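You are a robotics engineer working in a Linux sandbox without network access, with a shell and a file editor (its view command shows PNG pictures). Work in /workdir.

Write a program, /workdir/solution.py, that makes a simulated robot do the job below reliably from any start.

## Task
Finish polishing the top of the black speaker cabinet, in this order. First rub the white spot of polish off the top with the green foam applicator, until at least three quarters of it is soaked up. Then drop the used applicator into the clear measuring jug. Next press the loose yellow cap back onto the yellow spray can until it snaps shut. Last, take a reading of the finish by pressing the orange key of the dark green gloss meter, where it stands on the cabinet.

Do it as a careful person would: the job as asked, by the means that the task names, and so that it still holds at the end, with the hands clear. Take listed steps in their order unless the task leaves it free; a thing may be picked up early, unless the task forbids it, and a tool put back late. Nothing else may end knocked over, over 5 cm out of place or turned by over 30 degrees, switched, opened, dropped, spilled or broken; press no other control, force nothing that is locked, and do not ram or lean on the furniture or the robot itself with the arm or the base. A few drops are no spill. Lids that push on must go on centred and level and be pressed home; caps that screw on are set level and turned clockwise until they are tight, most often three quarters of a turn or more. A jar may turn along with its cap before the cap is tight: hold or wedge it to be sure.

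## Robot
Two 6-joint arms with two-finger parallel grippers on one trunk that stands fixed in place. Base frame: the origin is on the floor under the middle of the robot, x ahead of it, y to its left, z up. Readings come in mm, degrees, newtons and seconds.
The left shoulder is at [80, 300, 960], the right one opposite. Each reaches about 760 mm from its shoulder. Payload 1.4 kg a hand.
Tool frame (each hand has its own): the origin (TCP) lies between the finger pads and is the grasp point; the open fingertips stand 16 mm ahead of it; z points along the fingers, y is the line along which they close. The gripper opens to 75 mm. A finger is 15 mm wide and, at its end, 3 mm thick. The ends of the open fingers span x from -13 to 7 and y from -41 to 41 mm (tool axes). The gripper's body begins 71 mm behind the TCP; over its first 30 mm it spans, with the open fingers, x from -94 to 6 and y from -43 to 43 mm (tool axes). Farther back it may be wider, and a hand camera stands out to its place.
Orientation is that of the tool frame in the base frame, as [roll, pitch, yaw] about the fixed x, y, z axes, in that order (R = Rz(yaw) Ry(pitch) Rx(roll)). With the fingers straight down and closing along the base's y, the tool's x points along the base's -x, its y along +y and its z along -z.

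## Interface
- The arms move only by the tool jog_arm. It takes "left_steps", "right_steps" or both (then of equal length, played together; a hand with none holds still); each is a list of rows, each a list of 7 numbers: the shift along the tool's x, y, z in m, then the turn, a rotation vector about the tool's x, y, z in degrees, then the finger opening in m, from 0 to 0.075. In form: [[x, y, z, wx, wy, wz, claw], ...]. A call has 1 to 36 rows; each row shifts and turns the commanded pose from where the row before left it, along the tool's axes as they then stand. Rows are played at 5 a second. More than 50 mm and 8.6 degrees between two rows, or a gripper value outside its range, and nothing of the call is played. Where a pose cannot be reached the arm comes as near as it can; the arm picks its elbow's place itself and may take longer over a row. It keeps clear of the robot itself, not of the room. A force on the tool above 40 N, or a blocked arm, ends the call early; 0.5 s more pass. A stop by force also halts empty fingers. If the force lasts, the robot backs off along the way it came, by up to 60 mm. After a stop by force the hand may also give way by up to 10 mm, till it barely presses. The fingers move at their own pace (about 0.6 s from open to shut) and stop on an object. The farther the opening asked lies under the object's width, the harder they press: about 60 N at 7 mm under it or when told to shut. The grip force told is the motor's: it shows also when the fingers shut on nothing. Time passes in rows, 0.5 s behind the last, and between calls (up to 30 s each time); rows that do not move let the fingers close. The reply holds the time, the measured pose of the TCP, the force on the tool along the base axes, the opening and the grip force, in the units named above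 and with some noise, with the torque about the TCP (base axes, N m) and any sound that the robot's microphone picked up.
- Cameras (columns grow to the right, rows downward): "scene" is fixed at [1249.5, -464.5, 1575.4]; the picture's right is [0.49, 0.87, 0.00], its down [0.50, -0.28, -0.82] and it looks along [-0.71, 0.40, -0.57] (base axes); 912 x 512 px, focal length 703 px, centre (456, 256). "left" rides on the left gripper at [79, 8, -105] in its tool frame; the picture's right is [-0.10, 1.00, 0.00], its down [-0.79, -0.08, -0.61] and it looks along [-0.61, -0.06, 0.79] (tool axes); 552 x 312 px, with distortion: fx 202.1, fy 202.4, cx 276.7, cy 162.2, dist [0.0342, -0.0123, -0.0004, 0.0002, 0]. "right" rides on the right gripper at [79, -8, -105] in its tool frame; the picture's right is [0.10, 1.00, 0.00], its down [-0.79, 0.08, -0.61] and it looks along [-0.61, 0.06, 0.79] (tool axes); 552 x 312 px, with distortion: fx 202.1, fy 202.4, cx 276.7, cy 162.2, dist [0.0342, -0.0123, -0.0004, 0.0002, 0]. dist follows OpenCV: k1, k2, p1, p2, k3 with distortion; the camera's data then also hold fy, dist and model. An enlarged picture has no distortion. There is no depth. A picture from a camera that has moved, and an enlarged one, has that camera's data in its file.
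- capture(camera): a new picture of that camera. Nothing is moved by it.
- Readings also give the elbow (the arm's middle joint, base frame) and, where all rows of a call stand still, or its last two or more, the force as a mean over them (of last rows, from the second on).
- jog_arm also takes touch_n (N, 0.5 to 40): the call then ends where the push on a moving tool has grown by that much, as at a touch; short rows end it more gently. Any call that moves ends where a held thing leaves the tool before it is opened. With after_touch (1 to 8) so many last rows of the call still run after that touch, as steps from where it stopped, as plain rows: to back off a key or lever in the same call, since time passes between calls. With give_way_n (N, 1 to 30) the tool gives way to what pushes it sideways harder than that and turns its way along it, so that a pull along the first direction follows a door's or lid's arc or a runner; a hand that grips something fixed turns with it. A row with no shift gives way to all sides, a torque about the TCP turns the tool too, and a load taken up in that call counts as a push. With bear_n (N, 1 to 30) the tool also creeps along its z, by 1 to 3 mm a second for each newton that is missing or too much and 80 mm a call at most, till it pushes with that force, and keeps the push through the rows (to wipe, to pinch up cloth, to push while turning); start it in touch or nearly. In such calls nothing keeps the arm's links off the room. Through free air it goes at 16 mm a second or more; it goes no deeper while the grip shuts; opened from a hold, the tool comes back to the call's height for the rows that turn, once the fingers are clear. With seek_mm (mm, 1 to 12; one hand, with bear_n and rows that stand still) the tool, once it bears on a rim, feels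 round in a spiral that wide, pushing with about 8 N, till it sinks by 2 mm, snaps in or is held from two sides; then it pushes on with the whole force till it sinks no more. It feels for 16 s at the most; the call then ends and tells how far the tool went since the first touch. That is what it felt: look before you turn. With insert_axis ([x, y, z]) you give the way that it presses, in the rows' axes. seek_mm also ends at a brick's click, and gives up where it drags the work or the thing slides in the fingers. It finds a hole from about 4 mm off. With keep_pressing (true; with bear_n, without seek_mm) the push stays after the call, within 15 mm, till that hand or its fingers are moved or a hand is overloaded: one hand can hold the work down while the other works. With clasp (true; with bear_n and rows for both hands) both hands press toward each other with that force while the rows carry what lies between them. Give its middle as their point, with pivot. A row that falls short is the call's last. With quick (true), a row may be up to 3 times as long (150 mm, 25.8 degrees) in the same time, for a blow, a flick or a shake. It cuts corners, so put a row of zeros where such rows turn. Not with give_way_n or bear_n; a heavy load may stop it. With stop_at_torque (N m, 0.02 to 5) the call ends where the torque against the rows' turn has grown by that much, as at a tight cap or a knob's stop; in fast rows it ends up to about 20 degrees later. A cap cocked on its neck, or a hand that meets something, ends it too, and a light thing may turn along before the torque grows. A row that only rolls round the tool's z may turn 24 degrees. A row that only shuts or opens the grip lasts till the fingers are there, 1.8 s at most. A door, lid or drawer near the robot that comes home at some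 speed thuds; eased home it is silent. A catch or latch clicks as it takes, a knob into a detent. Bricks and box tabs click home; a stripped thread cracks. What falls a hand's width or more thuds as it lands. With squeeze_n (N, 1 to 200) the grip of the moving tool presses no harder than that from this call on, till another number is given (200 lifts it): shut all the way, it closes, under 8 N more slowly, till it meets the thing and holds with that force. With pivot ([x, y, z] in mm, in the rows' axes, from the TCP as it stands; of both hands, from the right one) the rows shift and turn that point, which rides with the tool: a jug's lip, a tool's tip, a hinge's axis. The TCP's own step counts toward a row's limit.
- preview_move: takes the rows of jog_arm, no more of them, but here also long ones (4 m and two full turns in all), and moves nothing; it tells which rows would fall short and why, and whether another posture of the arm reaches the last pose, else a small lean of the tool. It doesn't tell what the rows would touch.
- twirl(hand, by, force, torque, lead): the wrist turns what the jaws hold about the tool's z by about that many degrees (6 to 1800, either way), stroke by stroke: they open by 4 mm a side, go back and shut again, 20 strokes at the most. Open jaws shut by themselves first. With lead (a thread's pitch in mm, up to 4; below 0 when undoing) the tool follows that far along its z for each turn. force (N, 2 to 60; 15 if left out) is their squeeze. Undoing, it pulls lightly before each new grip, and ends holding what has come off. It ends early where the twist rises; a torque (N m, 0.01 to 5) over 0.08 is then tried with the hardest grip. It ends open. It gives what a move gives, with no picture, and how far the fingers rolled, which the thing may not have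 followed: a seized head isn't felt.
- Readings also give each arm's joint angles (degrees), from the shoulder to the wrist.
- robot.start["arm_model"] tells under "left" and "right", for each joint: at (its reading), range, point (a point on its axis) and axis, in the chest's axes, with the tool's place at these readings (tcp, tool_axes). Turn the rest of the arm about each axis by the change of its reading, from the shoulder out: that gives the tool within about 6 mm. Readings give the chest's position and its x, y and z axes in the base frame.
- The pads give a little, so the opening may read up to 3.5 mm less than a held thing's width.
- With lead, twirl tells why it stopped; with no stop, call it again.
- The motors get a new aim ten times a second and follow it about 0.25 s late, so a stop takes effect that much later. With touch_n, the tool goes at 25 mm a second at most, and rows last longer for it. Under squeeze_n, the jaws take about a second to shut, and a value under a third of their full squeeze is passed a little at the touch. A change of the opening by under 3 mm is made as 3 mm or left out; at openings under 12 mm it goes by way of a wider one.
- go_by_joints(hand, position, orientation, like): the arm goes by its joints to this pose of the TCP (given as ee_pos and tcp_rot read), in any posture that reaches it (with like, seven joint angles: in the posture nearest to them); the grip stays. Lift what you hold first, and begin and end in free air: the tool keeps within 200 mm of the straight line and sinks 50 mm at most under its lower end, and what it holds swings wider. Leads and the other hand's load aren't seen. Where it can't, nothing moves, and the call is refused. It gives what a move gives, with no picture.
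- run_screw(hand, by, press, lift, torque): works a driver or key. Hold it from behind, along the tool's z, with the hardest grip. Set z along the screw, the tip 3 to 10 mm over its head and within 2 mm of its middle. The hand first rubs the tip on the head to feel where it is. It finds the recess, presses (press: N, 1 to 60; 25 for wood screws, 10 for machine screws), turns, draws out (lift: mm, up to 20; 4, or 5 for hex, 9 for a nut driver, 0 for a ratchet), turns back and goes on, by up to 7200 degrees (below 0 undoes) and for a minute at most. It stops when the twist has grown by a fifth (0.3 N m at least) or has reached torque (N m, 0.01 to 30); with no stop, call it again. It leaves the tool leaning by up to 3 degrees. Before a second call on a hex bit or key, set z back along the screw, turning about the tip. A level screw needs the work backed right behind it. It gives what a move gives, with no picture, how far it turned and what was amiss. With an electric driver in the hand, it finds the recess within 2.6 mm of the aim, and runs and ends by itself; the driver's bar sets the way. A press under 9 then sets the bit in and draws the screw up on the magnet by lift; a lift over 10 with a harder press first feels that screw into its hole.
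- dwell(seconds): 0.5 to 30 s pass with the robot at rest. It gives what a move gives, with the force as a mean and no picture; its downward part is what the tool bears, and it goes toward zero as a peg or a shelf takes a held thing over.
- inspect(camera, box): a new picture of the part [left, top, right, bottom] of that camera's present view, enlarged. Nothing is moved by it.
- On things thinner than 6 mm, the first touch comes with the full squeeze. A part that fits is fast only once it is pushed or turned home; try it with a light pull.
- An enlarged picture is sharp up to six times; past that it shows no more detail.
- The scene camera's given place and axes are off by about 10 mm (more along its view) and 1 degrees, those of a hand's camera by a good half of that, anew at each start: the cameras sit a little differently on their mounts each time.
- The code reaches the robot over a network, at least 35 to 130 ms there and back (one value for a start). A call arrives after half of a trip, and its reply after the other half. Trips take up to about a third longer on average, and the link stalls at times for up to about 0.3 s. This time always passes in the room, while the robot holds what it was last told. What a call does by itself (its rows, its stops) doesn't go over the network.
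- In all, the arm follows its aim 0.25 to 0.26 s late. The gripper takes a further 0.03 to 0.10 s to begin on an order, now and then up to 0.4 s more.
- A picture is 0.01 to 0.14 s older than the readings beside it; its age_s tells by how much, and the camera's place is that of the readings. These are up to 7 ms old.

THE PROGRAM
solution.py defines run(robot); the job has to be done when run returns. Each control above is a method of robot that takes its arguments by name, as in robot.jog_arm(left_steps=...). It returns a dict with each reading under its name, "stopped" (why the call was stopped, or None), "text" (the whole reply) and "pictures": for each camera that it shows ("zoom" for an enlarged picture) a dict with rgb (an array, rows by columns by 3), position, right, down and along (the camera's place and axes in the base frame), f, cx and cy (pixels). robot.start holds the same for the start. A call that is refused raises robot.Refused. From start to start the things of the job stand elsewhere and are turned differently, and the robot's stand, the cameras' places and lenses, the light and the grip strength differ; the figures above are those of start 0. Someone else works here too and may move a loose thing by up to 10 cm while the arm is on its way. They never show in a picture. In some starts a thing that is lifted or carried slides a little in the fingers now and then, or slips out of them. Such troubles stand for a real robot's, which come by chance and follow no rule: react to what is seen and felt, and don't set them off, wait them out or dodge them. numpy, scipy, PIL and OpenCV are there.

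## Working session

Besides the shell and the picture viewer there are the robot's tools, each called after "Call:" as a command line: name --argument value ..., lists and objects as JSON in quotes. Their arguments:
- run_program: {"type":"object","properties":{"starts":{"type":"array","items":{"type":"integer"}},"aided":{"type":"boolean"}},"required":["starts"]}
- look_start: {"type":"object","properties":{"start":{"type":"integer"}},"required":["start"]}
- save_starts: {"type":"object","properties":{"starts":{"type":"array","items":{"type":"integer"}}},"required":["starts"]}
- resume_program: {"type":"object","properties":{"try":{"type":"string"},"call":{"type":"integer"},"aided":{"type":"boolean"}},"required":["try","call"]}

Start 0 reads:
clock: 0.0
left_ee_pos: [397.5, 297.4, 885.5]
left_tcp_rot: [-179.6, 0.2, 179.4]
left_wrist_force: [-2.1, -0.8, 0.1]
left_wrist_torque: [-0.01, 0.03, 0.01]
left_gripper_width: 75.0
left_finger_force: 0.0
left_joint angles: [0.3, 26.7, 0.0, 93.2, 60.0, 89.6, -0.3]
left_elbow: [198.1, 299.1, 1195.8]
right_ee_pos: [396.5, -303.1, 884.4]
right_tcp_rot: [-179.6, -0.1, -180.0]
right_wrist_force: [-0.5, 0.7, 0.3]
right_wrist_torque: [0.0, -0.01, -0.01]
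right_gripper_width: 75.0
right_finger_force: 0.0
right_joint angles: [-0.3, 26.8, 0.0, 93.3, 60.0, 90.4, -0.3]
right_elbow: [199.1, -301.1, 1196.0]
chest position: [0.1, -0.1, 960.0]
chest axes: [[1.0, 0.0, 0.0], [0.0, 1.0, 0.0], [0.0, 0.0, 1.0]]
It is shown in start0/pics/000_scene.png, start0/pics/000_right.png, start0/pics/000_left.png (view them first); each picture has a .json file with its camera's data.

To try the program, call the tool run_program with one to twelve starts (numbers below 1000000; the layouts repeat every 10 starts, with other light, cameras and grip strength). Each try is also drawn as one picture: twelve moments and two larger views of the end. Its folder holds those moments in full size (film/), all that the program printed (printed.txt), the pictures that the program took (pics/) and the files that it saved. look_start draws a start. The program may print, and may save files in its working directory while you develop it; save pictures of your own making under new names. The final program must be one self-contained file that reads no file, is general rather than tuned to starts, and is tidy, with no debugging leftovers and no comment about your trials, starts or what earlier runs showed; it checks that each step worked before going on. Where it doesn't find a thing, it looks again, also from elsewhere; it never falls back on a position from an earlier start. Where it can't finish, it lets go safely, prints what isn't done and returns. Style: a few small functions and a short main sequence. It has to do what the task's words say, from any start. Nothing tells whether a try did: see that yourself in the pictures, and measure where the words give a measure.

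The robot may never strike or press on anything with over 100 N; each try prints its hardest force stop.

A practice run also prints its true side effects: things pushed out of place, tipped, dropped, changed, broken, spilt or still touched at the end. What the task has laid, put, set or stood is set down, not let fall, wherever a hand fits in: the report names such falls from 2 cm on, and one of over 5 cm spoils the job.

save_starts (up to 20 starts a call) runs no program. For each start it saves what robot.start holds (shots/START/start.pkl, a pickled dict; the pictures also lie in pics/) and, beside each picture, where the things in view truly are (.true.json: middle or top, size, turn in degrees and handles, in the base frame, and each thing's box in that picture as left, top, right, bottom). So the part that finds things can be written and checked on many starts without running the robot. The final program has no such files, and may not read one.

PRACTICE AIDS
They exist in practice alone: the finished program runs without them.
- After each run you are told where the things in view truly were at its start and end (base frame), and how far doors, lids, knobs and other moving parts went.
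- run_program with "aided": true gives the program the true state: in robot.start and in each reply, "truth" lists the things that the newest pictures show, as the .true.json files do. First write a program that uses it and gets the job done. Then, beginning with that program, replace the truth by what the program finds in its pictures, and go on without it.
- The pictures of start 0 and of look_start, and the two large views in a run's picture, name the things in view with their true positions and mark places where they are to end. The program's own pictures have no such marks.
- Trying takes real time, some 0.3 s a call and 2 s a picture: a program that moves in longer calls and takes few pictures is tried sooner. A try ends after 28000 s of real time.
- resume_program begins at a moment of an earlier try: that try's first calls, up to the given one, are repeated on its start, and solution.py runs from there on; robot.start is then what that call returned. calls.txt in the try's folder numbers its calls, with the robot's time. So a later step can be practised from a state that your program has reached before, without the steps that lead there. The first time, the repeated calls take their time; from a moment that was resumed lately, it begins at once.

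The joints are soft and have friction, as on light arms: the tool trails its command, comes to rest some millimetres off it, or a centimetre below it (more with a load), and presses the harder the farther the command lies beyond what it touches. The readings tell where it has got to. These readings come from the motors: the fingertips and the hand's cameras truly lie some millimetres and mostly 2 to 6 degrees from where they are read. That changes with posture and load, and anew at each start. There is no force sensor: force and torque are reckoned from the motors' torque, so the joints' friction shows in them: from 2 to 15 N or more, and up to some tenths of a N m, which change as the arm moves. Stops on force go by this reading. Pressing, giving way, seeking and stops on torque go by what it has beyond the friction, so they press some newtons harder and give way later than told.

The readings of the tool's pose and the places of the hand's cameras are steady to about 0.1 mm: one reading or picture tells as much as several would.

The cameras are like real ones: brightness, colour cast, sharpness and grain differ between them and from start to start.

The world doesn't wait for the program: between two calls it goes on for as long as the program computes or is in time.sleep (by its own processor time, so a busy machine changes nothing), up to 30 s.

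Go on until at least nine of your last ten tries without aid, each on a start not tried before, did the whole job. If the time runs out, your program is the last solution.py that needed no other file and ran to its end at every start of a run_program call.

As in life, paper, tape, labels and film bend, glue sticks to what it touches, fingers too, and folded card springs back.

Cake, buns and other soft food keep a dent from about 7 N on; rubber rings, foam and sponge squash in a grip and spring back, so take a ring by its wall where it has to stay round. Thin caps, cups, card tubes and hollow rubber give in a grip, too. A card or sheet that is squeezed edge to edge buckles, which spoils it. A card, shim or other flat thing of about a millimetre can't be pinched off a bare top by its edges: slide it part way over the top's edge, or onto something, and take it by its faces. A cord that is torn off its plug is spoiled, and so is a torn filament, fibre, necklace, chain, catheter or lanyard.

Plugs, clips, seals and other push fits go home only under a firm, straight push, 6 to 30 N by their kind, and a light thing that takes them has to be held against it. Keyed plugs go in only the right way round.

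```bash
cd /workdir && ls -laR . | head -50 && cat start0/pics/*.json; nproc; free -g; python3 -c "import sys, numpy, scipy, cv2; print(sys.version, numpy.__version__, scipy.__version__, cv2.__version__)"
```

```text
.:
total 16
drwxr-xr-x  4 agent agent 4096 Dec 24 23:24 .
drwxr-xr-x 22 root  root  4096 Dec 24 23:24 ..
drwxr-xr-x  2 agent agent 4096 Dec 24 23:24 pics
drwxr-xr-x  3 agent agent 4096 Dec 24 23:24 start0

./pics:
total 8
drwxr-xr-x 2 agent agent 4096 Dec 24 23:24 .
drwxr-xr-x 4 agent agent 4096 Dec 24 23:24 ..

./start0:
total 12
drwxr-xr-x 3 agent agent 4096 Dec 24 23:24 .
drwxr-xr-x 4 agent agent 4096 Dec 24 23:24 ..
drwxr-xr-x 2 agent agent 4096 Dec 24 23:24 pics

./start0/pics:
total 1116
drwxr-xr-x 2 agent agent   4096 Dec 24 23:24 .
drwxr-xr-x 3 agent agent   4096 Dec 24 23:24 ..
-rw-r--r-- 1 agent agent    273 Jan  1  1970 000_left.json
-rw-r--r-- 1 agent agent 236958 Jan  1  1970 000_left.png
-rw-r--r-- 1 agent agent    275 Jan  1  1970 000_right.json
-rw-r--r-- 1 agent agent 222737 Jan  1  1970 000_right.png
-rw-r--r-- 1 agent agent    197 Jan  1  1970 000_scene.json
-rw-r--r-- 1 agent agent 657356 Jan  1  1970 000_scene.png
{"position": [318.6, 306.5, 989.5], "right": [0.1055, 0.9944, -0.005], "down": [0.7841, -0.08, 0.6153], "along": [0.6115, -0.0689, -0.7882], "f": 202.1, "cx": 276.7, "cy": 162.2, "fy": 202.4, "dist": [0.0342, -0.0123, -0.0004, 0.0002, 0], "model": "radial", "age_s": 0.024}{"position": [317.2, -309.4, 989.5], "right": [-0.0996, 0.9951, -0.0053], "down": [0.7877, 0.0821, 0.6106], "along": [0.608, 0.0566, -0.7919], "f": 202.1, "cx": 276.7, "cy": 162.2, "fy": 202.4, "dist": [0.0342, -0.0123, -0.0004, 0.0002, 0], "model": "radial", "age_s": 0.031}{"position": [1249.5, -464.5, 1575.4], "right": [0.4924, 0.8704, 0.0], "down": [0.4988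, -0.2822, -0.8195], "along": [-0.7133, 0.4035, -0.5731], "f": 703.4, "cx": 456.0, "cy": 256.0, "age_s": 0.117}2
               total        used        free      shared  buff/cache   available
Mem:               3           0           3           0           0           3
Swap:              0           0           0
3.13.15 (main, Aug  5 2026, 12:25:43) [GCC 15.3.0] 2.3.5 1.16.1 4.12.0
```

View /workdir/start0/pics/000_scene.png

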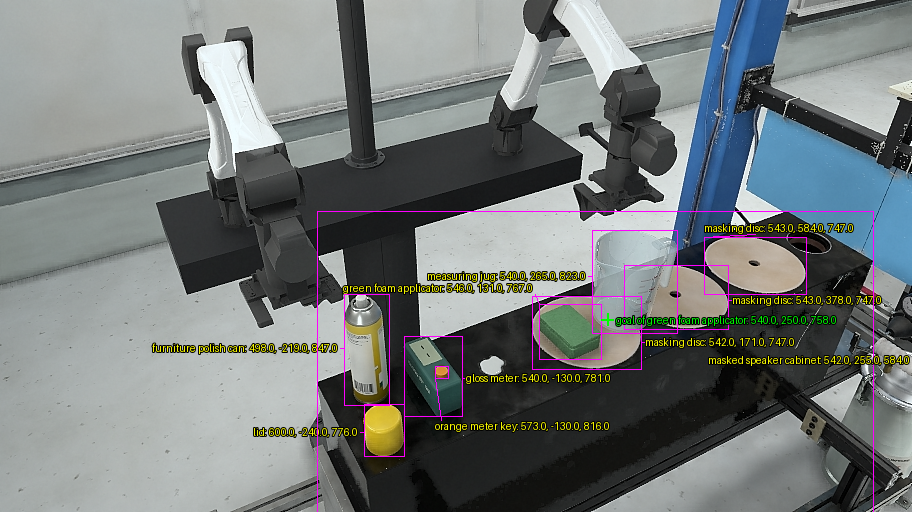

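View /workdir/start0/pics/000_right.png

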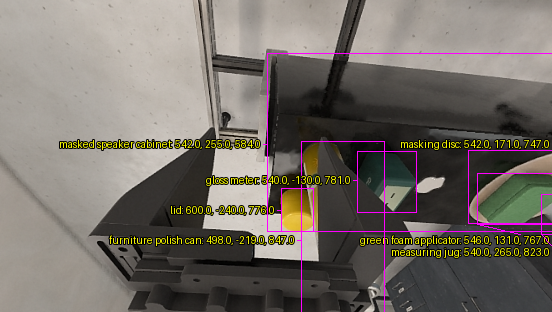

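View /workdir/start0/pics/000_left.png

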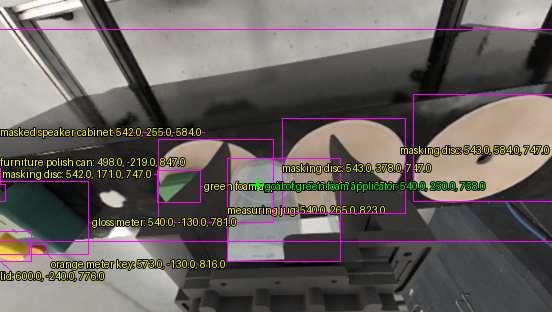

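Call:
save_starts --starts '[0,1,2,3,4,5,6,7,8,9,10,11,12,13,14,15,16,17,18,19]'

```text
shots/0: start.pkl, pics/000_scene.true.json, pics/000_right.true.json, pics/000_left.true.json
shots/1: start.pkl, pics/000_scene.true.json, pics/000_right.true.json, pics/000_left.true.json
shots/2: start.pkl, pics/000_scene.true.json, pics/000_right.true.json, pics/000_left.true.json
shots/3: start.pkl, pics/000_scene.true.json, pics/000_right.true.json, pics/000_left.true.json
shots/4: start.pkl, pics/000_scene.true.json, pics/000_right.true.json, pics/000_left.true.json
shots/5: start.pkl, pics/000_scene.true.json, pics/000_right.true.json, pics/000_left.true.json
shots/6: start.pkl, pics/000_scene.true.json, pics/000_right.true.json, pics/000_left.true.json
shots/7: start.pkl, pics/000_scene.true.json, pics/000_right.true.json, pics/000_left.true.json
shots/8: start.pkl, pics/000_scene.true.json, pics/000_right.true.json, pics/000_left.true.json
shots/9: start.pkl, pics/000_scene.true.json, pics/000_right.true.json, pics/000_left.true.json
shots/10: start.pkl, pics/000_scene.true.json, pics/000_right.true.json, pics/000_left.true.json
shots/11: start.pkl, pics/000_scene.true.json, pics/000_right.true.json, pics/000_left.true.json
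shots/12: start.pkl, pics/000_scene.true.json, pics/000_right.true.json, pics/000_left.true.json
shots/13: start.pkl, pics/000_scene.true.json, pics/000_right.true.json, pics/000_left.true.json
shots/14: start.pkl, pics/000_scene.true.json, pics/000_right.true.json, pics/000_left.true.json
shots/15: start.pkl, pics/000_scene.true.json, pics/000_right.true.json, pics/000_left.true.json
shots/16: start.pkl, pics/000_scene.true.json, pics/000_right.true.json, pics/000_left.true.json
shots/17: start.pkl, pics/000_scene.true.json, pics/000_right.true.json, pics/000_left.true.json
shots/18: start.pkl, pics/000_scene.true.json, pics/000_right.true.json, pics/000_left.true.json
shots/19: start.pkl, pics/000_scene.true.json, pics/000_right.true.json, pics/000_left.true.json
```

```bash
cd /workdir && ls -R shots/0; cat shots/0/pics/000_scene.true.json; python3 -c "
import pickle
s=pickle.load(open('shots/0/start.pkl','rb'))
for k,v in s.items():
    if k=='pictures':
        for c,p in v.items(): print(c,{a:(b if a!='rgb' else b.shape) for a,b in p.items()})
    else: print(k,':',v)
"
```

```text
shots/0:
pics
start.pkl

shots/0/pics:
000_left.json
000_left.png
000_left.true.json
000_right.json
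000_right.png
000_right.true.json
000_scene.json
000_scene.png
000_scene.true.json
{"time_s": 0.0, "things": [{"name": "green foam applicator", "centre": [546.0, 131.0, 767.0], "corners": [[500.0, 159.0, 754.0], [503.0, 99.0, 768.0], [592.0, 103.0, 780.0], [589.0, 163.0, 754.0]], "top_z": 782.0, "box": [539, 304, 601, 359]}, {"name": "measuring jug", "centre": [540.0, 265.0, 823.0], "size": [173.0, 120.0, 145.0], "yaw": 90.0, "tilt": 0, "foot_top_z": [751.0, 896.0], "handles": [[540.0, 345.0, 830.0]], "box": [592, 230, 677, 333]}, {"name": "furniture polish can", "centre": [498.0, -219.0, 847.0], "size": [57.0, 57.0, 195.0], "yaw": -78.0, "tilt": 0, "foot_top_z": [750.0, 945.0], "box": [344, 294, 389, 405]}, {"name": "orange meter key", "centre": [573.0, -130.0, 816.0], "handles": [[573.0, -130.0, 819.0]], "moves": "slides", "axis": [0.0, 0.0, -1.0], "now": -0.0, "shut_open": [0.0, 3.0], "box": [435, 366, 448, 378]}, {"name": "masking disc", "centre": [543.0, 378.0, 747.0], "size": [189.0, 189.0, 7.0], "yaw": 127.0, "tilt": 0, "foot_top_z": [744.0, 751.0], "box": [624, 265, 728, 329]}, {"name": "masking disc", "centre": [542.0, 171.0, 747.0], "size": [189.0, 189.0, 7.0], "yaw": 90.0, "tilt": 0, "foot_top_z": [744.0, 751.0], "box": [532, 296, 641, 369]}, {"name": "lid", "centre": [600.0, -240.0, 776.0], "size": [57.0, 57.0, 52.0], "yaw": 90.0, "tilt": 0, "foot_top_z": [750.0, 802.0], "box": [364, 404, 404, 456]}, {"name": "gloss meter", "centre": [540.0, -130.0, 781.0], "size": [46.0, 120.0, 62.0], "yaw": 90.0, "tilt": 0, "foot_top_z": [750.0, 812.0], "box": [404, 336, 462, 416]}, {"name": "masked speaker cabinet", "centre": [542.0, 255.0, 584.0], "size": [1090.0, 215.0, 333.0], "yaw": 90.0, "tilt": 0, "foot_top_z": [417.0, 750.0], "box": [317, 211, 873, 512]}, {"name": "masking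 disc", "centre": [543.0, 584.0, 747.0], "size": [189.0, 189.0, 7.0], "yaw": 164.0, "tilt": 0, "foot_top_z": [744.0, 751.0], "box": [704, 237, 806, 294]}]}stopped : None
text : clock: 0.0
left_ee_pos: [397.5, 297.4, 885.5]
left_tcp_rot: [-179.6, 0.2, 179.4]
left_wrist_force: [-2.1, -0.8, 0.1]
left_wrist_torque: [-0.01, 0.03, 0.01]
left_gripper_width: 75.0
left_finger_force: 0.0
left_joint angles: [0.3, 26.7, 0.0, 93.2, 60.0, 89.6, -0.3]
left_elbow: [198.1, 299.1, 1195.8]
right_ee_pos: [396.5, -303.1, 884.4]
right_tcp_rot: [-179.6, -0.1, -180.0]
right_wrist_force: [-0.5, 0.7, 0.3]
right_wrist_torque: [0.0, -0.01, -0.01]
right_gripper_width: 75.0
right_finger_force: 0.0
right_joint angles: [-0.3, 26.8, 0.0, 93.3, 60.0, 90.4, -0.3]
right_elbow: [199.1, -301.1, 1196.0]
chest position: [0.1, -0.1, 960.0]
chest axes: [[1.0, 0.0, 0.0], [0.0, 1.0, 0.0], [0.0, 0.0, 1.0]]
clock : 0.0
left_ee_pos : [397.5, 297.4, 885.5]
left_tcp_rot : [-179.6, 0.2, 179.4]
left_wrist_force : [-2.1, -0.8, 0.1]
left_wrist_torque : [-0.01, 0.03, 0.01]
left_gripper_width : 75.0
left_finger_force : 0.0
left_joint angles : [0.3, 26.7, 0.0, 93.2, 60.0, 89.6, -0.3]
left_elbow : [198.1, 299.1, 1195.8]
right_ee_pos : [396.5, -303.1, 884.4]
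right_tcp_rot : [-179.6, -0.1, -180.0]
right_wrist_force : [-0.5, 0.7, 0.3]
right_wrist_torque : [0.0, -0.01, -0.01]
right_gripper_width : 75.0
right_finger_force : 0.0
right_joint angles : [-0.3, 26.8, 0.0, 93.3, 60.0, 90.4, -0.3]
right_elbow : [199.1, -301.1, 1196.0]
chest position : [0.1, -0.1, 960.0]
chest axes : [[1.0, 0.0, 0.0], [0.0, 1.0, 0.0], [0.0, 0.0, 1.0]]
scene {'position': array([1249.5, -464.5, 1575.4]), 'right': array([0.4924, 0.8704, 0.    ]), 'down': array([ 0.4988, -0.2822, -0.8195]), 'along': array([-0.7133,  0.4035, -0.5731]), 'f': 703.4, 'cx': 456.0, 'cy': 256.0, 'age_s': 0.117, 'rgb': (512, 912, 3)}
right {'position': array([ 317.2, -309.4,  989.5]), 'right': array([-0.0996,  0.9951, -0.0053]), 'down': array([0.7877, 0.0821, 0.6106]), 'along': array([ 0.608 ,  0.0566, -0.7919]), 'f': 202.1, 'cx': 276.7, 'cy': 162.2, 'fy': 202.4, 'dist': array([ 0.0342, -0.0123, -0.0004,  0.0002,  0.    ]), 'model': 'radial', 'age_s': 0.031, 'rgb': (312, 552, 3)}
left {'position': array([318.6, 306.5, 989.5]), 'right': array([ 0.1055,  0.9944, -0.005 ]), 'down': array([ 0.7841, -0.08  ,  0.6153]), 'along': array([ 0.6115, -0.0689, -0.7882]), 'f': 202.1, 'cx': 276.7, 'cy': 162.2, 'fy': 202.4, 'dist': array([ 0.0342, -0.0123, -0.0004,  0.0002,  0.    ]), 'model': 'radial', 'age_s': 0.024, 'rgb': (312, 552, 3)}
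arm_model : {'left': {'at': [0.27, 26.67, 0.0, 93.2, 59.96, 89.58, -0.28], 'range': [[-148.0, 173.0], [-88.0, 118.0], [0.0, 0.0], [2.0, 175.0], [-88.0, 88.0], [2.0, 178.0], [-118.0, 118.0]], 'point': [[60.0, 300.0, -40.9], [80.0, 299.9, 0.0], [80.0, 299.9, 0.0], [198.5, 299.3, 235.9], [440.8, 298.1, 165.9], [480.5, 298.0, 92.1], [441.1, 297.9, 56.6]], 'axis': [[0.0, 0.0, -1.0], [0.0048, 1.0, 0.0], [0.0, 0.0, 0.0], [0.0048, 1.0, 0.0], [0.0048, 1.0, 0.0], [1.0, -0.0048, 0.003], [-0.003, 0.0073, 1.0]], 'slides': [False, False, False, False, False, False, False], 'tcp': [397.5, 297.4, -74.5], 'tool_axes': [[-1.0, 0.0097, -0.003], [0.0097, 0.9999, -0.0073], [0.003, -0.0073, -1.0]]}, 'right': {'at': [-0.28, 26.83, 0.0, 93.28, 59.99, 90.43, -0.31], 'range': [[-148.0, 173.0], [-88.0, 118.0], [0.0, 0.0], [2.0, 175.0], [-88.0, 88.0], [2.0, 178.0], [-118.0, 118.0]], 'point': [[60.0, -300.0, -40.9], [80.0, -300.1, 0.0], [80.0, -300.1, 0.0], [199.1, -300.7, 235.6], [441.2, -301.8, 164.6], [480.5, -302.1, 90.5], [441.0, -302.1, 55.3]], 'axis': [[0.0, 0.0, 1.0], [0.0049, 1.0, 0.0], [0.0, 0.0, 0.0], [0.0049, 1.0, 0.0], [0.0049, 1.0, 0.0], [-1.0, 0.0049, 0.0017], [-0.0018, -0.0074, -1.0]], 'slides': [False, False, False, False, False, False, False], 'tcp': [396.7, -303.1, -75.6], 'tool_axes': [[-1.0, -0.0005, 0.0018], [-0.0005, 1.0, -0.0074], [-0.0018, -0.0074, -1.0]]}}
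```

```bash
cd /workdir && mkdir -p dev && python3 -c "
import pickle,cv2,numpy as np
ims=[pickle.load(open(f'shots/{i}/start.pkl','rb'))['pictures']['scene']['rgb'] for i in range(20)]
for j in range(0,20,4):
    m=np.vstack([np.hstack(ims[j:j+2]),np.hstack(ims[j+2:j+4])])
    cv2.imwrite(f'dev/m{j}.png',m[...,::-1])
"
```

```text
(no output)
```

View /workdir/dev/m0.png

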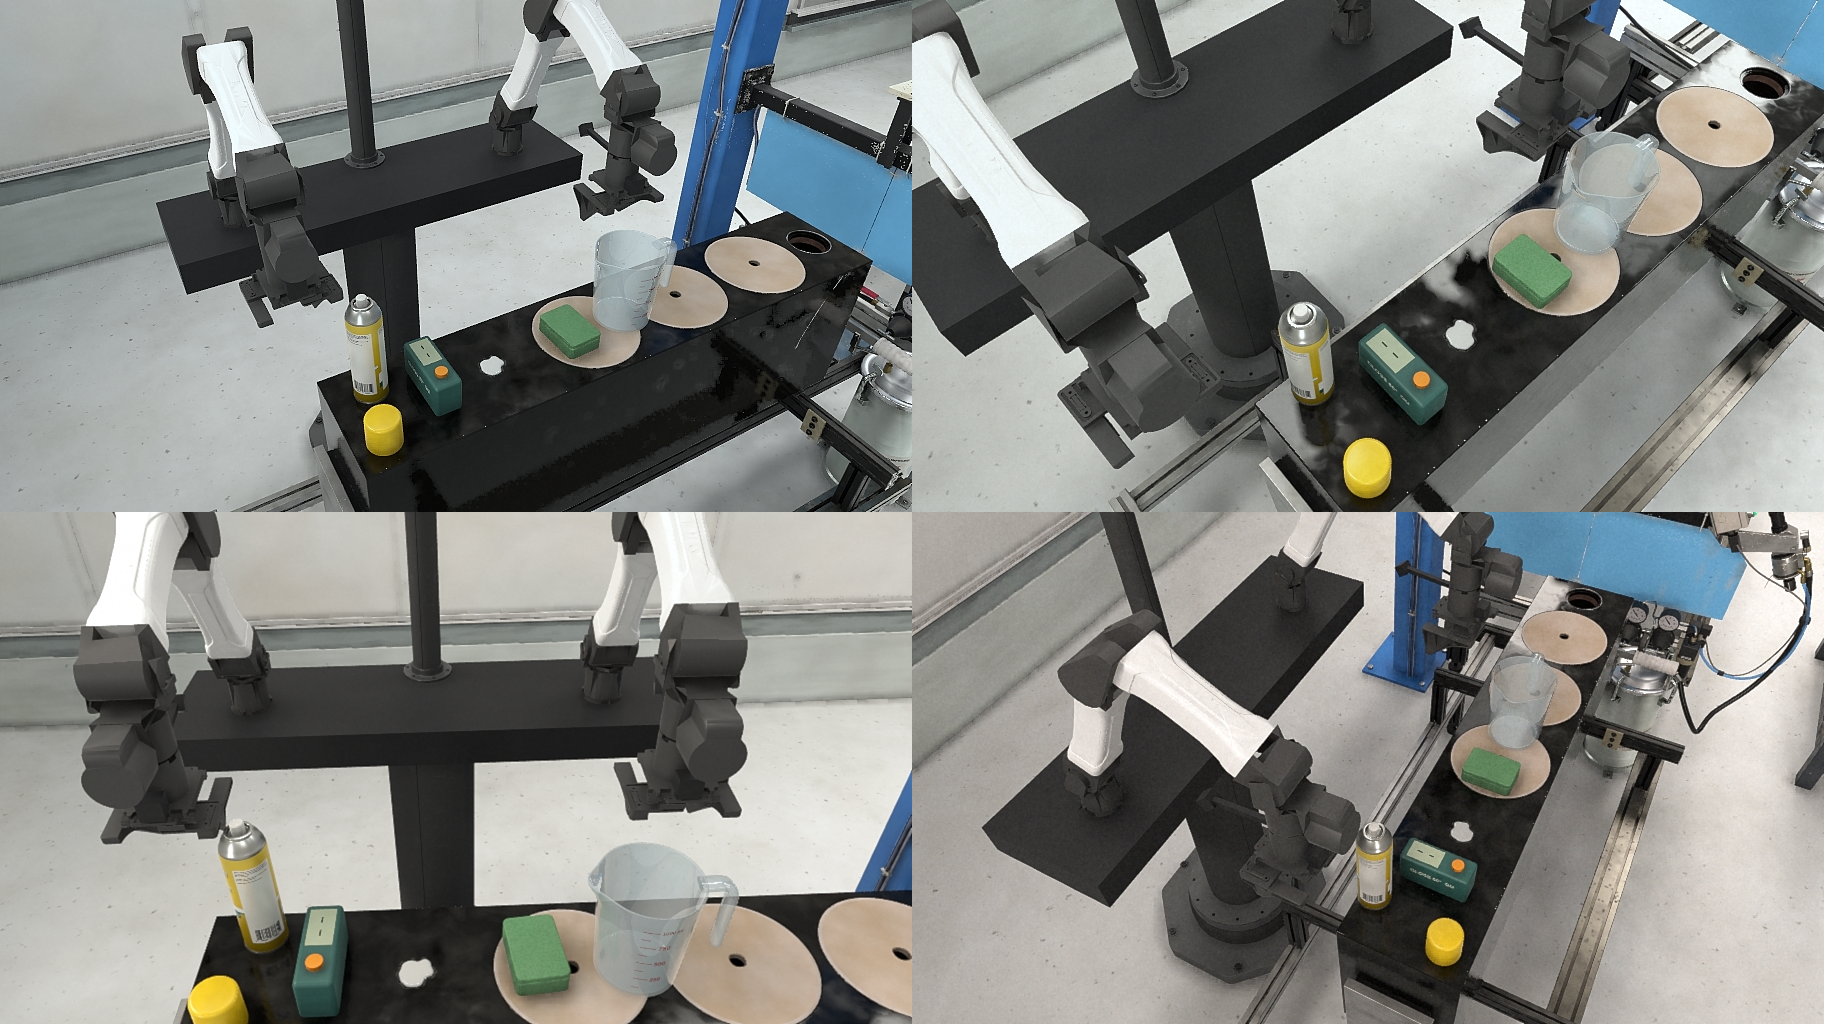

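View /workdir/dev/m4.png

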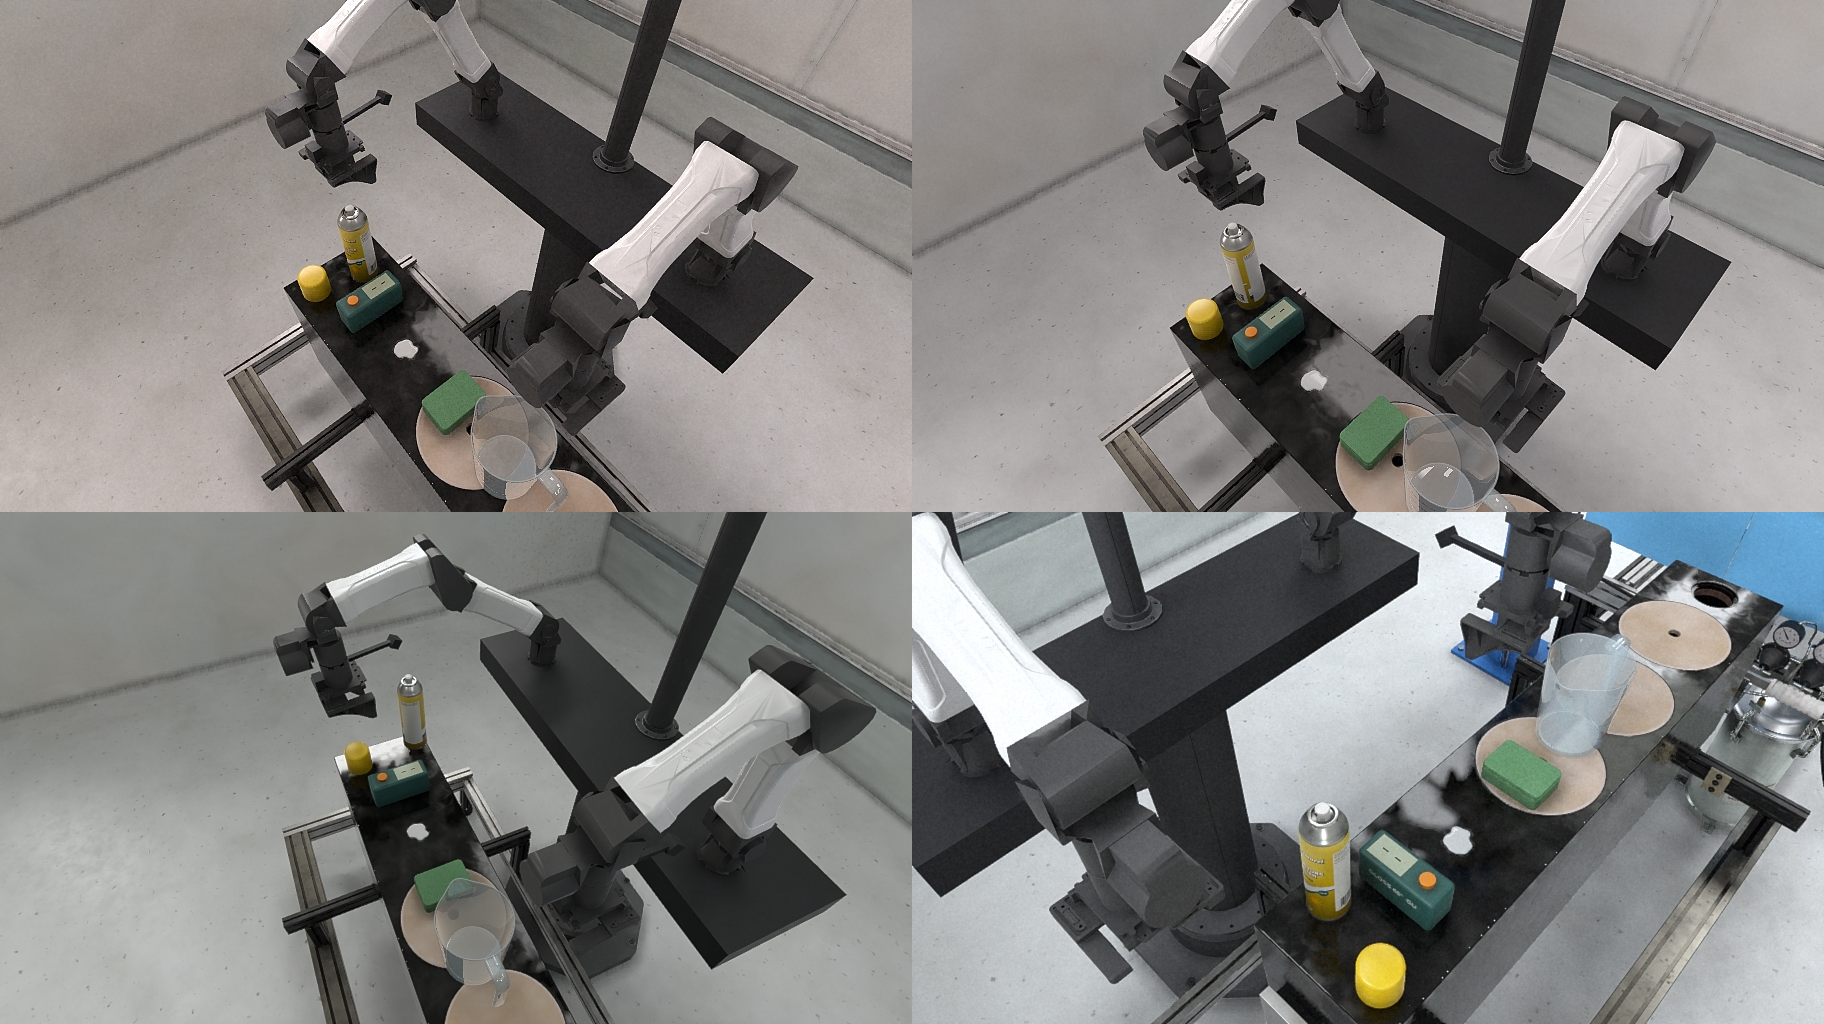

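View /workdir/dev/m8.png

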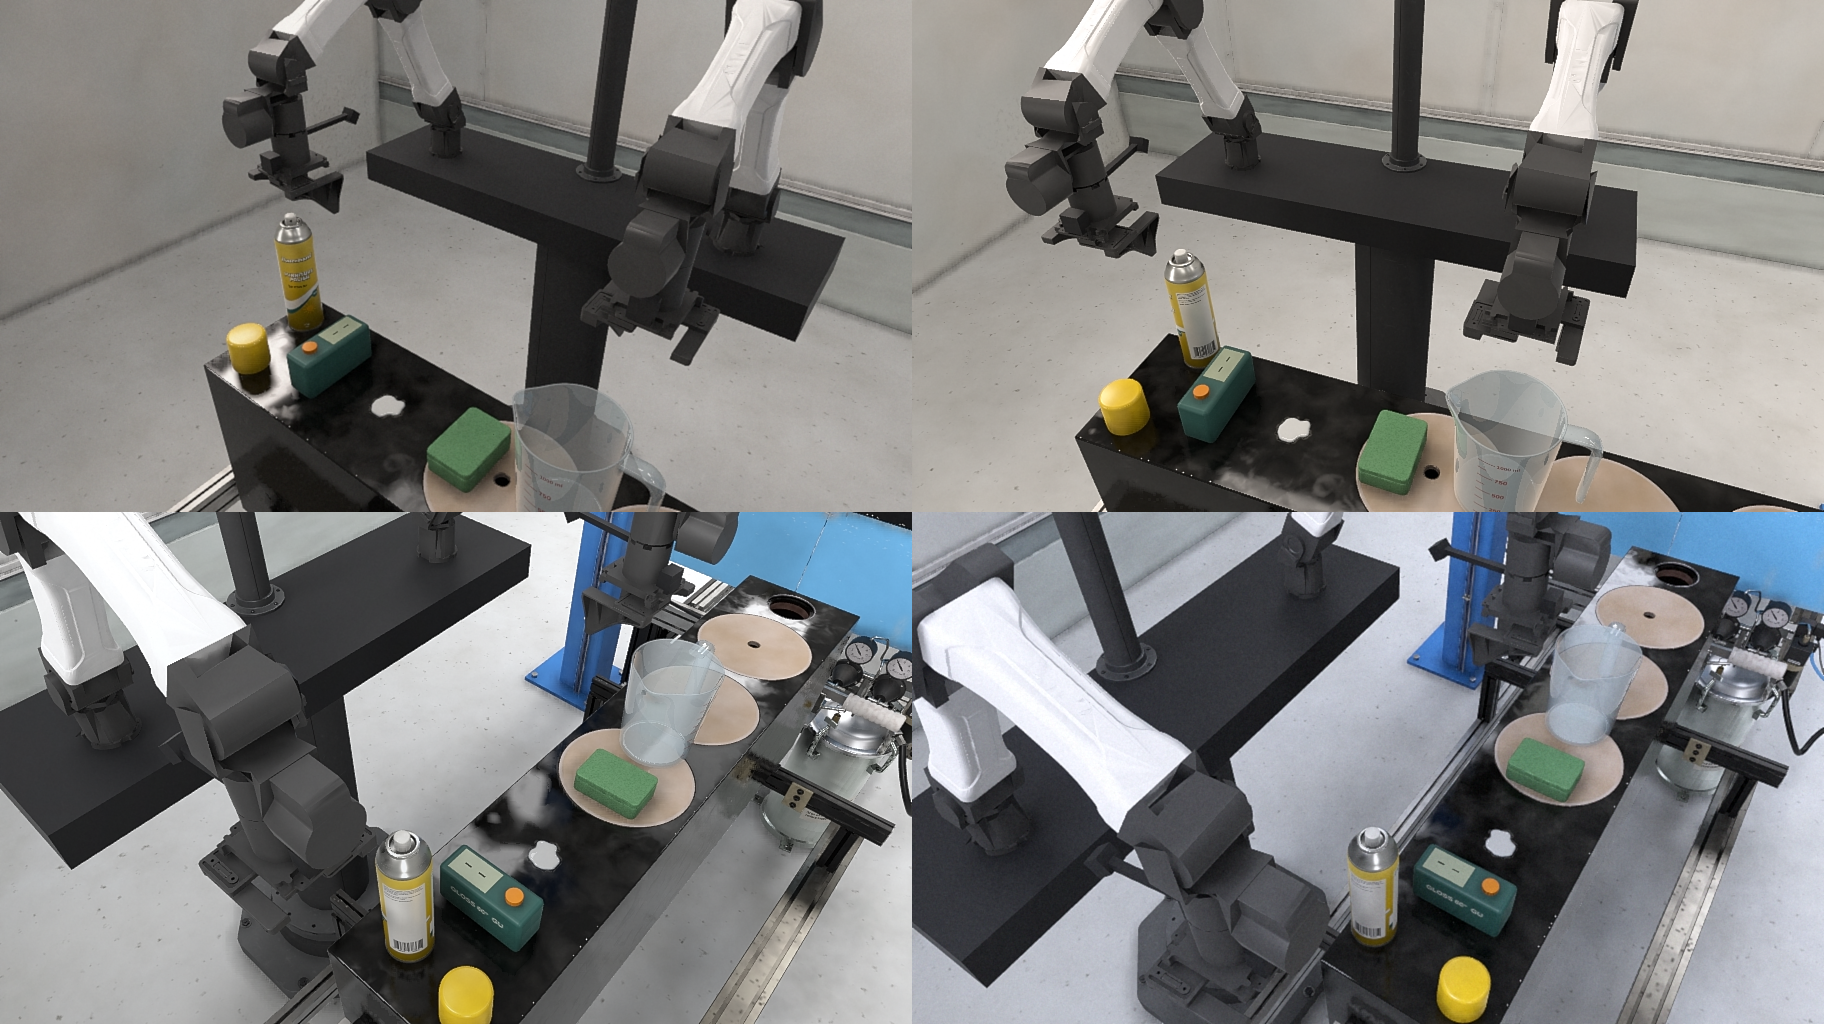

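```bash
cd /workdir && python3 -c "
import pickle,json,numpy as np
for i in range(20):
    s=pickle.load(open(f'shots/{i}/start.pkl','rb'))
    t=json.load(open(f'shots/{i}/pics/000_scene.true.json'))['things']
    p=s['pictures']['scene']
    print('==',i,'cam',p['position'],p['along'],p['f'],s['chest position'],s['left_ee_pos'],s['right_ee_pos'], s['pictures']['left']['f'])
    if i<11:
      for o in sorted(t,key=lambda o:o['name']):
        if 'disc' in o['name']: continue
        print('   ',o['name'][:18],o['centre'],o.get('size'),o.get('yaw'),o.get('foot_top_z'),o.get('handles',''),o.get('corners',''))
"
```

```text
== 0 cam [1249.5 -464.5 1575.4] [-0.7133  0.4035 -0.5731] 703.4 [0.1, -0.1, 960.0] [397.5, 297.4, 885.5] [396.5, -303.1, 884.4] 202.1
    furniture polish c [498.0, -219.0, 847.0] [57.0, 57.0, 195.0] -78.0 [750.0, 945.0]  
    gloss meter [540.0, -130.0, 781.0] [46.0, 120.0, 62.0] 90.0 [750.0, 812.0]  
    green foam applica [546.0, 131.0, 767.0] None None None  [[500.0, 159.0, 754.0], [503.0, 99.0, 768.0], [592.0, 103.0, 780.0], [589.0, 163.0, 754.0]]
    lid [600.0, -240.0, 776.0] [57.0, 57.0, 52.0] 90.0 [750.0, 802.0]  
    masked speaker cab [542.0, 255.0, 584.0] [1090.0, 215.0, 333.0] 90.0 [417.0, 750.0]  
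    measuring jug [540.0, 265.0, 823.0] [173.0, 120.0, 145.0] 90.0 [751.0, 896.0] [[540.0, 345.0, 830.0]] 
    orange meter key [573.0, -130.0, 816.0] None None None [[573.0, -130.0, 819.0]] 
== 1 cam [ 806.9 -311.2 1593.1] [-0.4408  0.3773 -0.8145] 703.4 [-0.2, -0.0, 959.9] [396.4, 300.1, 885.6] [394.0, -299.4, 884.5] 202.1
    furniture polish c [466.0, -117.0, 847.0] [57.0, 57.0, 195.0] -106.0 [750.0, 945.0]  
    gloss meter [540.0, -30.0, 781.0] [46.0, 120.0, 62.0] 90.0 [750.0, 812.0]  
    green foam applica [540.0, 220.0, 767.0] None None None  [[495.0, 250.0, 767.0], [495.0, 190.0, 780.0], [585.0, 190.0, 754.0], [585.0, 250.0, 754.0]]
    lid [600.0, -140.0, 776.0] [57.0, 57.0, 52.0] 90.0 [750.0, 802.0]  
    masked speaker cab [542.0, 355.0, 584.0] [1090.0, 215.0, 333.0] 90.0 [417.0, 750.0]  
    measuring jug [540.0, 365.0, 823.0] [173.0, 120.0, 145.0] 90.0 [751.0, 896.0] [[540.0, 445.0, 830.0]] 
    orange meter key [573.0, -30.0, 816.0] None None None [[573.0, -30.0, 819.0]] 
== 2 cam [1058.7   14.  1422.5] [-0.8101  0.0245 -0.5858] 667.8 [0.1, 0.0, 960.1] [397.6, 300.1, 887.0] [399.1, -300.3, 885.7] 202.1
    furniture polish c [476.0, -214.0, 847.0] [57.0, 57.0, 195.0] -1.0 [750.0, 945.0]  
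    gloss meter [540.0, -130.0, 781.0] [46.0, 120.0, 62.0] 90.0 [750.0, 812.0]  
    green foam applica [533.0, 127.0, 767.0] None None None  [[486.0, 153.0, 780.0], [491.0, 93.0, 780.0], [580.0, 101.0, 754.0], [575.0, 161.0, 754.0]]
    lid [600.0, -240.0, 776.0] [57.0, 57.0, 52.0] 90.0 [750.0, 802.0]  
    masked speaker cab [542.0, 255.0, 584.0] [1090.0, 215.0, 333.0] 90.0 [417.0, 750.0]  
    measuring jug [540.0, 265.0, 823.0] [173.0, 120.0, 145.0] 90.0 [751.0, 896.0] [[540.0, 345.0, 830.0]] 
    orange meter key [573.0, -130.0, 816.0] None None None [[573.0, -130.0, 819.0]] 
== 3 cam [ 785.2 -735.5 1758.3] [-0.2915  0.5789 -0.7615] 703.4 [0.1, 0.0, 960.0] [397.5, 297.6, 885.8] [396.5, -300.2, 884.6] 202.1
    furniture polish c [511.0, -203.0, 847.0] [57.0, 57.0, 195.0] -103.0 [750.0, 945.0]  
    gloss meter [590.0, -130.0, 781.0] [46.0, 120.0, 62.0] 90.0 [750.0, 812.0]  
    green foam applica [590.0, 120.0, 767.0] None None None  [[545.0, 150.0, 767.0], [545.0, 90.0, 780.0], [635.0, 90.0, 754.0], [635.0, 150.0, 754.0]]
    lid [650.0, -240.0, 776.0] [57.0, 57.0, 52.0] 90.0 [750.0, 802.0]  
    masked speaker cab [592.0, 255.0, 584.0] [1090.0, 215.0, 333.0] 90.0 [417.0, 750.0]  
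    measuring jug [590.0, 265.0, 823.0] [173.0, 120.0, 145.0] 90.0 [751.0, 896.0] [[590.0, 345.0, 830.0]] 
    orange meter key [623.0, -130.0, 816.0] None None None [[623.0, -130.0, 819.0]] 
== 4 cam [ 750.1  426.5 1608.1] [-0.3778 -0.4708 -0.7972] 510.5 [-0.0, 0.0, 960.0] [397.6, 297.2, 885.8] [399.3, -299.6, 884.2] 202.1
    furniture polish c [501.0, -167.0, 847.0] [57.0, 57.0, 195.0] 98.0 [750.0, 945.0]  
    gloss meter [540.0, -80.0, 781.0] [46.0, 120.0, 62.0] 90.0 [750.0, 812.0]  
    green foam applica [540.0, 170.0, 767.0] None None None  [[495.0, 200.0, 767.0], [495.0, 140.0, 780.0], [585.0, 140.0, 754.0], [585.0, 200.0, 754.0]]
    lid [600.0, -190.0, 776.0] [57.0, 57.0, 52.0] 90.0 [750.0, 802.0]  
    masked speaker cab [542.0, 305.0, 584.0] [1090.0, 215.0, 333.0] 90.0 [417.0, 750.0]  
    measuring jug [540.0, 315.0, 823.0] [173.0, 120.0, 145.0] 90.0 [751.0, 896.0] [[540.0, 395.0, 830.0]] 
    orange meter key [573.0, -80.0, 816.0] None None None [[573.0, -80.0, 819.0]] 
== 5 cam [ 808.9  421.9 1577.8] [-0.4713 -0.4611 -0.7519] 541.0 [0.0, -0.0, 959.9] [399.7, 297.8, 885.5] [398.2, -299.2, 884.5] 202.1
    furniture polish c [504.0, -184.0, 847.0] [57.0, 57.0, 195.0] -32.0 [750.0, 945.0]  
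    gloss meter [540.0, -80.0, 781.0] [46.0, 120.0, 62.0] 90.0 [750.0, 812.0]  
    green foam applica [540.0, 170.0, 767.0] None None None  [[495.0, 200.0, 767.0], [495.0, 140.0, 780.0], [585.0, 140.0, 754.0], [585.0, 200.0, 754.0]]
    lid [600.0, -190.0, 776.0] [57.0, 57.0, 52.0] 90.0 [750.0, 802.0]  
    masked speaker cab [542.0, 305.0, 584.0] [1090.0, 215.0, 333.0] 90.0 [417.0, 750.0]  
    measuring jug [540.0, 315.0, 823.0] [173.0, 120.0, 145.0] 90.0 [751.0, 896.0] [[540.0, 395.0, 830.0]] 
    orange meter key [573.0, -80.0, 816.0] None None None [[573.0, -80.0, 819.0]] 
== 6 cam [ 614.1  500.5 1579.6] [-0.269  -0.5916 -0.76  ] 486.3 [-0.0, 0.1, 960.0] [305.4, 300.3, 883.6] [496.5, -303.9, 872.4] 202.1
    furniture polish c [409.0, -261.0, 847.0] [57.0, 57.0, 195.0] -86.0 [750.0, 945.0]  
    gloss meter [490.0, -130.0, 781.0] [46.0, 120.0, 62.0] 90.0 [750.0, 812.0]  
    green foam applica [490.0, 120.0, 767.0] None None None  [[445.0, 150.0, 767.0], [445.0, 90.0, 780.0], [535.0, 90.0, 754.0], [535.0, 150.0, 754.0]]
    lid [550.0, -240.0, 776.0] [57.0, 57.0, 52.0] 90.0 [750.0, 802.0]  
    masked speaker cab [492.0, 255.0, 584.0] [1090.0, 215.0, 333.0] 90.0 [417.0, 750.0]  
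    measuring jug [490.0, 265.0, 823.0] [173.0, 120.0, 145.0] 90.0 [751.0, 896.0] [[490.0, 345.0, 830.0]] 
    orange meter key [523.0, -130.0, 816.0] None None None [[523.0, -130.0, 819.0]] 
== 7 cam [ 811.4 -401.2 1530.9] [-0.4553  0.484  -0.7473] 703.4 [-0.1, -0.1, 959.9] [397.3, 300.6, 885.6] [396.2, -302.4, 884.4] 202.1
    furniture polish c [480.0, -104.0, 847.0] [57.0, 57.0, 195.0] -8.0 [750.0, 945.0]  
    gloss meter [540.0, -30.0, 781.0] [46.0, 120.0, 62.0] 90.0 [750.0, 812.0]  
    green foam applica [540.0, 220.0, 767.0] None None None  [[495.0, 250.0, 767.0], [495.0, 190.0, 780.0], [585.0, 190.0, 754.0], [585.0, 250.0, 754.0]]
    lid [600.0, -140.0, 776.0] [57.0, 57.0, 52.0] 90.0 [750.0, 802.0]  
    masked speaker cab [542.0, 355.0, 584.0] [1090.0, 215.0, 333.0] 90.0 [417.0, 750.0]  
    measuring jug [540.0, 365.0, 823.0] [173.0, 120.0, 145.0] 90.0 [751.0, 896.0] [[540.0, 445.0, 830.0]] 
    orange meter key [573.0, -30.0, 816.0] None None None [[573.0, -30.0, 819.0]] 
== 8 cam [1012.4  486.3 1385.4] [-0.6748 -0.5202 -0.5236] 635.6 [-0.0, 0.1, 960.1] [396.7, 301.7, 885.4] [398.0, -300.9, 884.4] 202.1
    furniture polish c [537.0, -201.0, 847.0] [57.0, 57.0, 195.0] 145.0 [750.0, 945.0]  
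    gloss meter [590.0, -80.0, 781.0] [46.0, 120.0, 62.0] 90.0 [750.0, 812.0]  
    green foam applica [590.0, 170.0, 767.0] None None None  [[545.0, 200.0, 767.0], [545.0, 140.0, 780.0], [635.0, 140.0, 754.0], [635.0, 200.0, 754.0]]
    lid [650.0, -190.0, 776.0] [57.0, 57.0, 52.0] 90.0 [750.0, 802.0]  
    masked speaker cab [592.0, 305.0, 584.0] [1090.0, 215.0, 333.0] 90.0 [417.0, 750.0]  
    measuring jug [590.0, 315.0, 823.0] [173.0, 120.0, 145.0] 90.0 [751.0, 896.0] [[590.0, 395.0, 830.0]] 
    orange meter key [623.0, -80.0, 816.0] None None None [[623.0, -80.0, 819.0]] 
== 9 cam [1019.   307.8 1435. ] [-0.7571 -0.2863 -0.5873] 619.9 [-0.2, 0.1, 960.1] [397.8, 300.0, 885.7] [398.7, -303.3, 884.8] 202.1
    furniture polish c [462.0, -159.0, 847.0] [57.0, 57.0, 195.0] 20.0 [750.0, 945.0]  
    gloss meter [540.0, -80.0, 781.0] [46.0, 120.0, 62.0] 90.0 [750.0, 812.0]  
    green foam applica [540.0, 170.0, 767.0] None None None  [[495.0, 200.0, 767.0], [495.0, 140.0, 780.0], [585.0, 140.0, 754.0], [585.0, 200.0, 754.0]]
    lid [600.0, -190.0, 776.0] [57.0, 57.0, 52.0] 90.0 [750.0, 802.0]  
    masked speaker cab [542.0, 305.0, 584.0] [1090.0, 215.0, 333.0] 90.0 [417.0, 750.0]  
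    measuring jug [540.0, 315.0, 823.0] [173.0, 120.0, 145.0] 90.0 [751.0, 896.0] [[540.0, 395.0, 830.0]] 
    orange meter key [573.0, -80.0, 816.0] None None None [[573.0, -80.0, 819.0]] 
== 10 cam [ 775.5 -484.7 1450.9] [-0.4521  0.5275 -0.7193] 673.1 [-0.1, -0.0, 960.1] [397.7, 300.5, 886.5] [397.5, -300.7, 885.4] 202.1
    furniture polish c [498.0, -219.0, 847.0] [57.0, 57.0, 195.0] -78.0 [750.0, 945.0]  
    gloss meter [540.0, -130.0, 781.0] [46.0, 120.0, 62.0] 90.0 [750.0, 812.0]  
    green foam applica [546.0, 131.0, 767.0] None None None  [[500.0, 159.0, 754.0], [503.0, 99.0, 768.0], [592.0, 103.0, 780.0], [589.0, 163.0, 754.0]]
    lid [600.0, -240.0, 776.0] [57.0, 57.0, 52.0] 90.0 [750.0, 802.0]  
    masked speaker cab [542.0, 255.0, 584.0] [1090.0, 215.0, 333.0] 90.0 [417.0, 750.0]  
    measuring jug [540.0, 265.0, 823.0] [173.0, 120.0, 145.0] 90.0 [751.0, 896.0] [[540.0, 345.0, 830.0]] 
    orange meter key [573.0, -130.0, 816.0] None None None [[573.0, -130.0, 819.0]] 
== 11 cam [ 700.2 -475.4 1526.9] [-0.3583  0.5511 -0.7536] 703.4 [0.1, 0.2, 960.0] [396.7, 300.0, 885.5] [394.0, -301.0, 884.4] 202.1
== 12 cam [ 835.4 -360.  1515.5] [-0.5017  0.3886 -0.7728] 638.7 [0.1, 0.0, 960.0] [397.7, 297.4, 886.7] [398.9, -300.1, 885.5] 202.1
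== 13 cam [ 951.9   60.9 1589.9] [-0.6344 -0.0377 -0.7721] 630.4 [-0.1, 0.1, 960.0] [397.9, 301.4, 885.4] [396.4, -300.1, 884.7] 202.1
== 14 cam [1078.3  -13.4 1438.2] [-0.7994  0.1104 -0.5905] 703.4 [0.1, -0.1, 959.8] [397.9, 299.8, 885.8] [399.5, -299.3, 884.6] 202.1
== 15 cam [1105.7   26.6 1403.2] [-0.8328  0.0528 -0.551 ] 703.4 [0.1, 0.0, 959.8] [399.1, 299.6, 884.9] [398.3, -299.2, 884.5] 202.1
== 16 cam [1194.2  557.8 1573.8] [-0.7107 -0.4742 -0.5196] 703.4 [0.0, -0.1, 959.8] [305.5, 298.4, 884.0] [496.7, -304.0, 872.2] 202.1
== 17 cam [ 989.1 -197.4 1512.3] [-0.646   0.3222 -0.6921] 703.4 [0.2, -0.0, 960.1] [397.3, 300.7, 885.6] [396.1, -302.4, 884.4] 202.1
== 18 cam [ 699.1 -509.1 1512.4] [-0.3188  0.561  -0.7639] 703.4 [-0.0, 0.0, 960.1] [396.3, 301.3, 885.5] [398.1, -300.0, 884.3] 202.1
== 19 cam [ 943.  -190.7 1532.3] [-0.6156  0.2813 -0.7362] 653.7 [-0.0, 0.0, 959.9] [398.2, 302.7, 886.4] [398.7, -303.2, 884.9] 202.1
```

```bash
cd /workdir && cat > solution.py <<'E'
import numpy as np, os, sys, pickle, time
def run(robot):
    print(os.getcwd(), sys.version, os.path.exists('/workdir/dev'), [m for m in dir(robot) if not m.startswith('_')])
    print(robot.start.get('truth'))
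    for box in ([180,830-600,420,365],[330,280,482,365],[330,380,482,465],[500,215,720,375],[450,340,540,390],[560,90,700,230]):
        r=robot.inspect(camera='scene',box=box)
        p=r['pictures']['zoom']
        print({a:(b if a!='rgb' else b.shape) for a,b in p.items()}, list(r.keys()))
    print(r['text'])
    r=robot.inspect(camera='right',box=[138,78,414,234])
    p=r['pictures']['zoom']
    print({a:(b if a!='rgb' else b.shape) for a,b in p.items()})
    def show(r,h='right'):
        print(r['clock'],r[h+'_ee_pos'],r[h+'_tcp_rot'],r[h+'_wrist_force'],r[h+'_gripper_width'],r['stopped'],list(r.get('pictures',{})))
    for i in range(3):
        show(robot.jog_arm(right_steps=[[0,0,0,0,0,0,.075]]))
    r=robot.jog_arm(right_steps=[[0,0,-.03,0,0,0,.075]]*4); show(r); print(r['text'])
    for i in range(2):
        show(robot.jog_arm(right_steps=[[0,0,0,0,0,0,.075]]))
    for d in [1,1,1,1,2,2,5,-1,-1,-1,-1,-2,-2,-5]:
        show(robot.jog_arm(right_steps=[[0,d/1000,0,0,0,0,.075]]))
    for d in [1,1,1,1,2,2,5,-1,-1,-1,-1,-2,-2,-5]:
        show(robot.jog_arm(right_steps=[[d/1000,0,0,0,0,0,.075]]))
    for d in [1,1,1,1,2,2,5,-1,-1,-1,-1,-2,-2,-5]:
        show(robot.jog_arm(right_steps=[[0,0,d/1000,0,0,0,.075]]))
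    print(robot.preview_move(right_steps=[[-.3,0,0,0,0,0,.075]]))
    r=robot.capture(camera='right'); print(r['text'], r.keys())
    r=robot.jog_arm(right_steps=[[0,0,0,0,0,0,.0]]); show(r)
    r=robot.capture(camera='right')
    r=robot.inspect(camera='right',box=[138,78,414,234])
E
```

```text
(no output)
```

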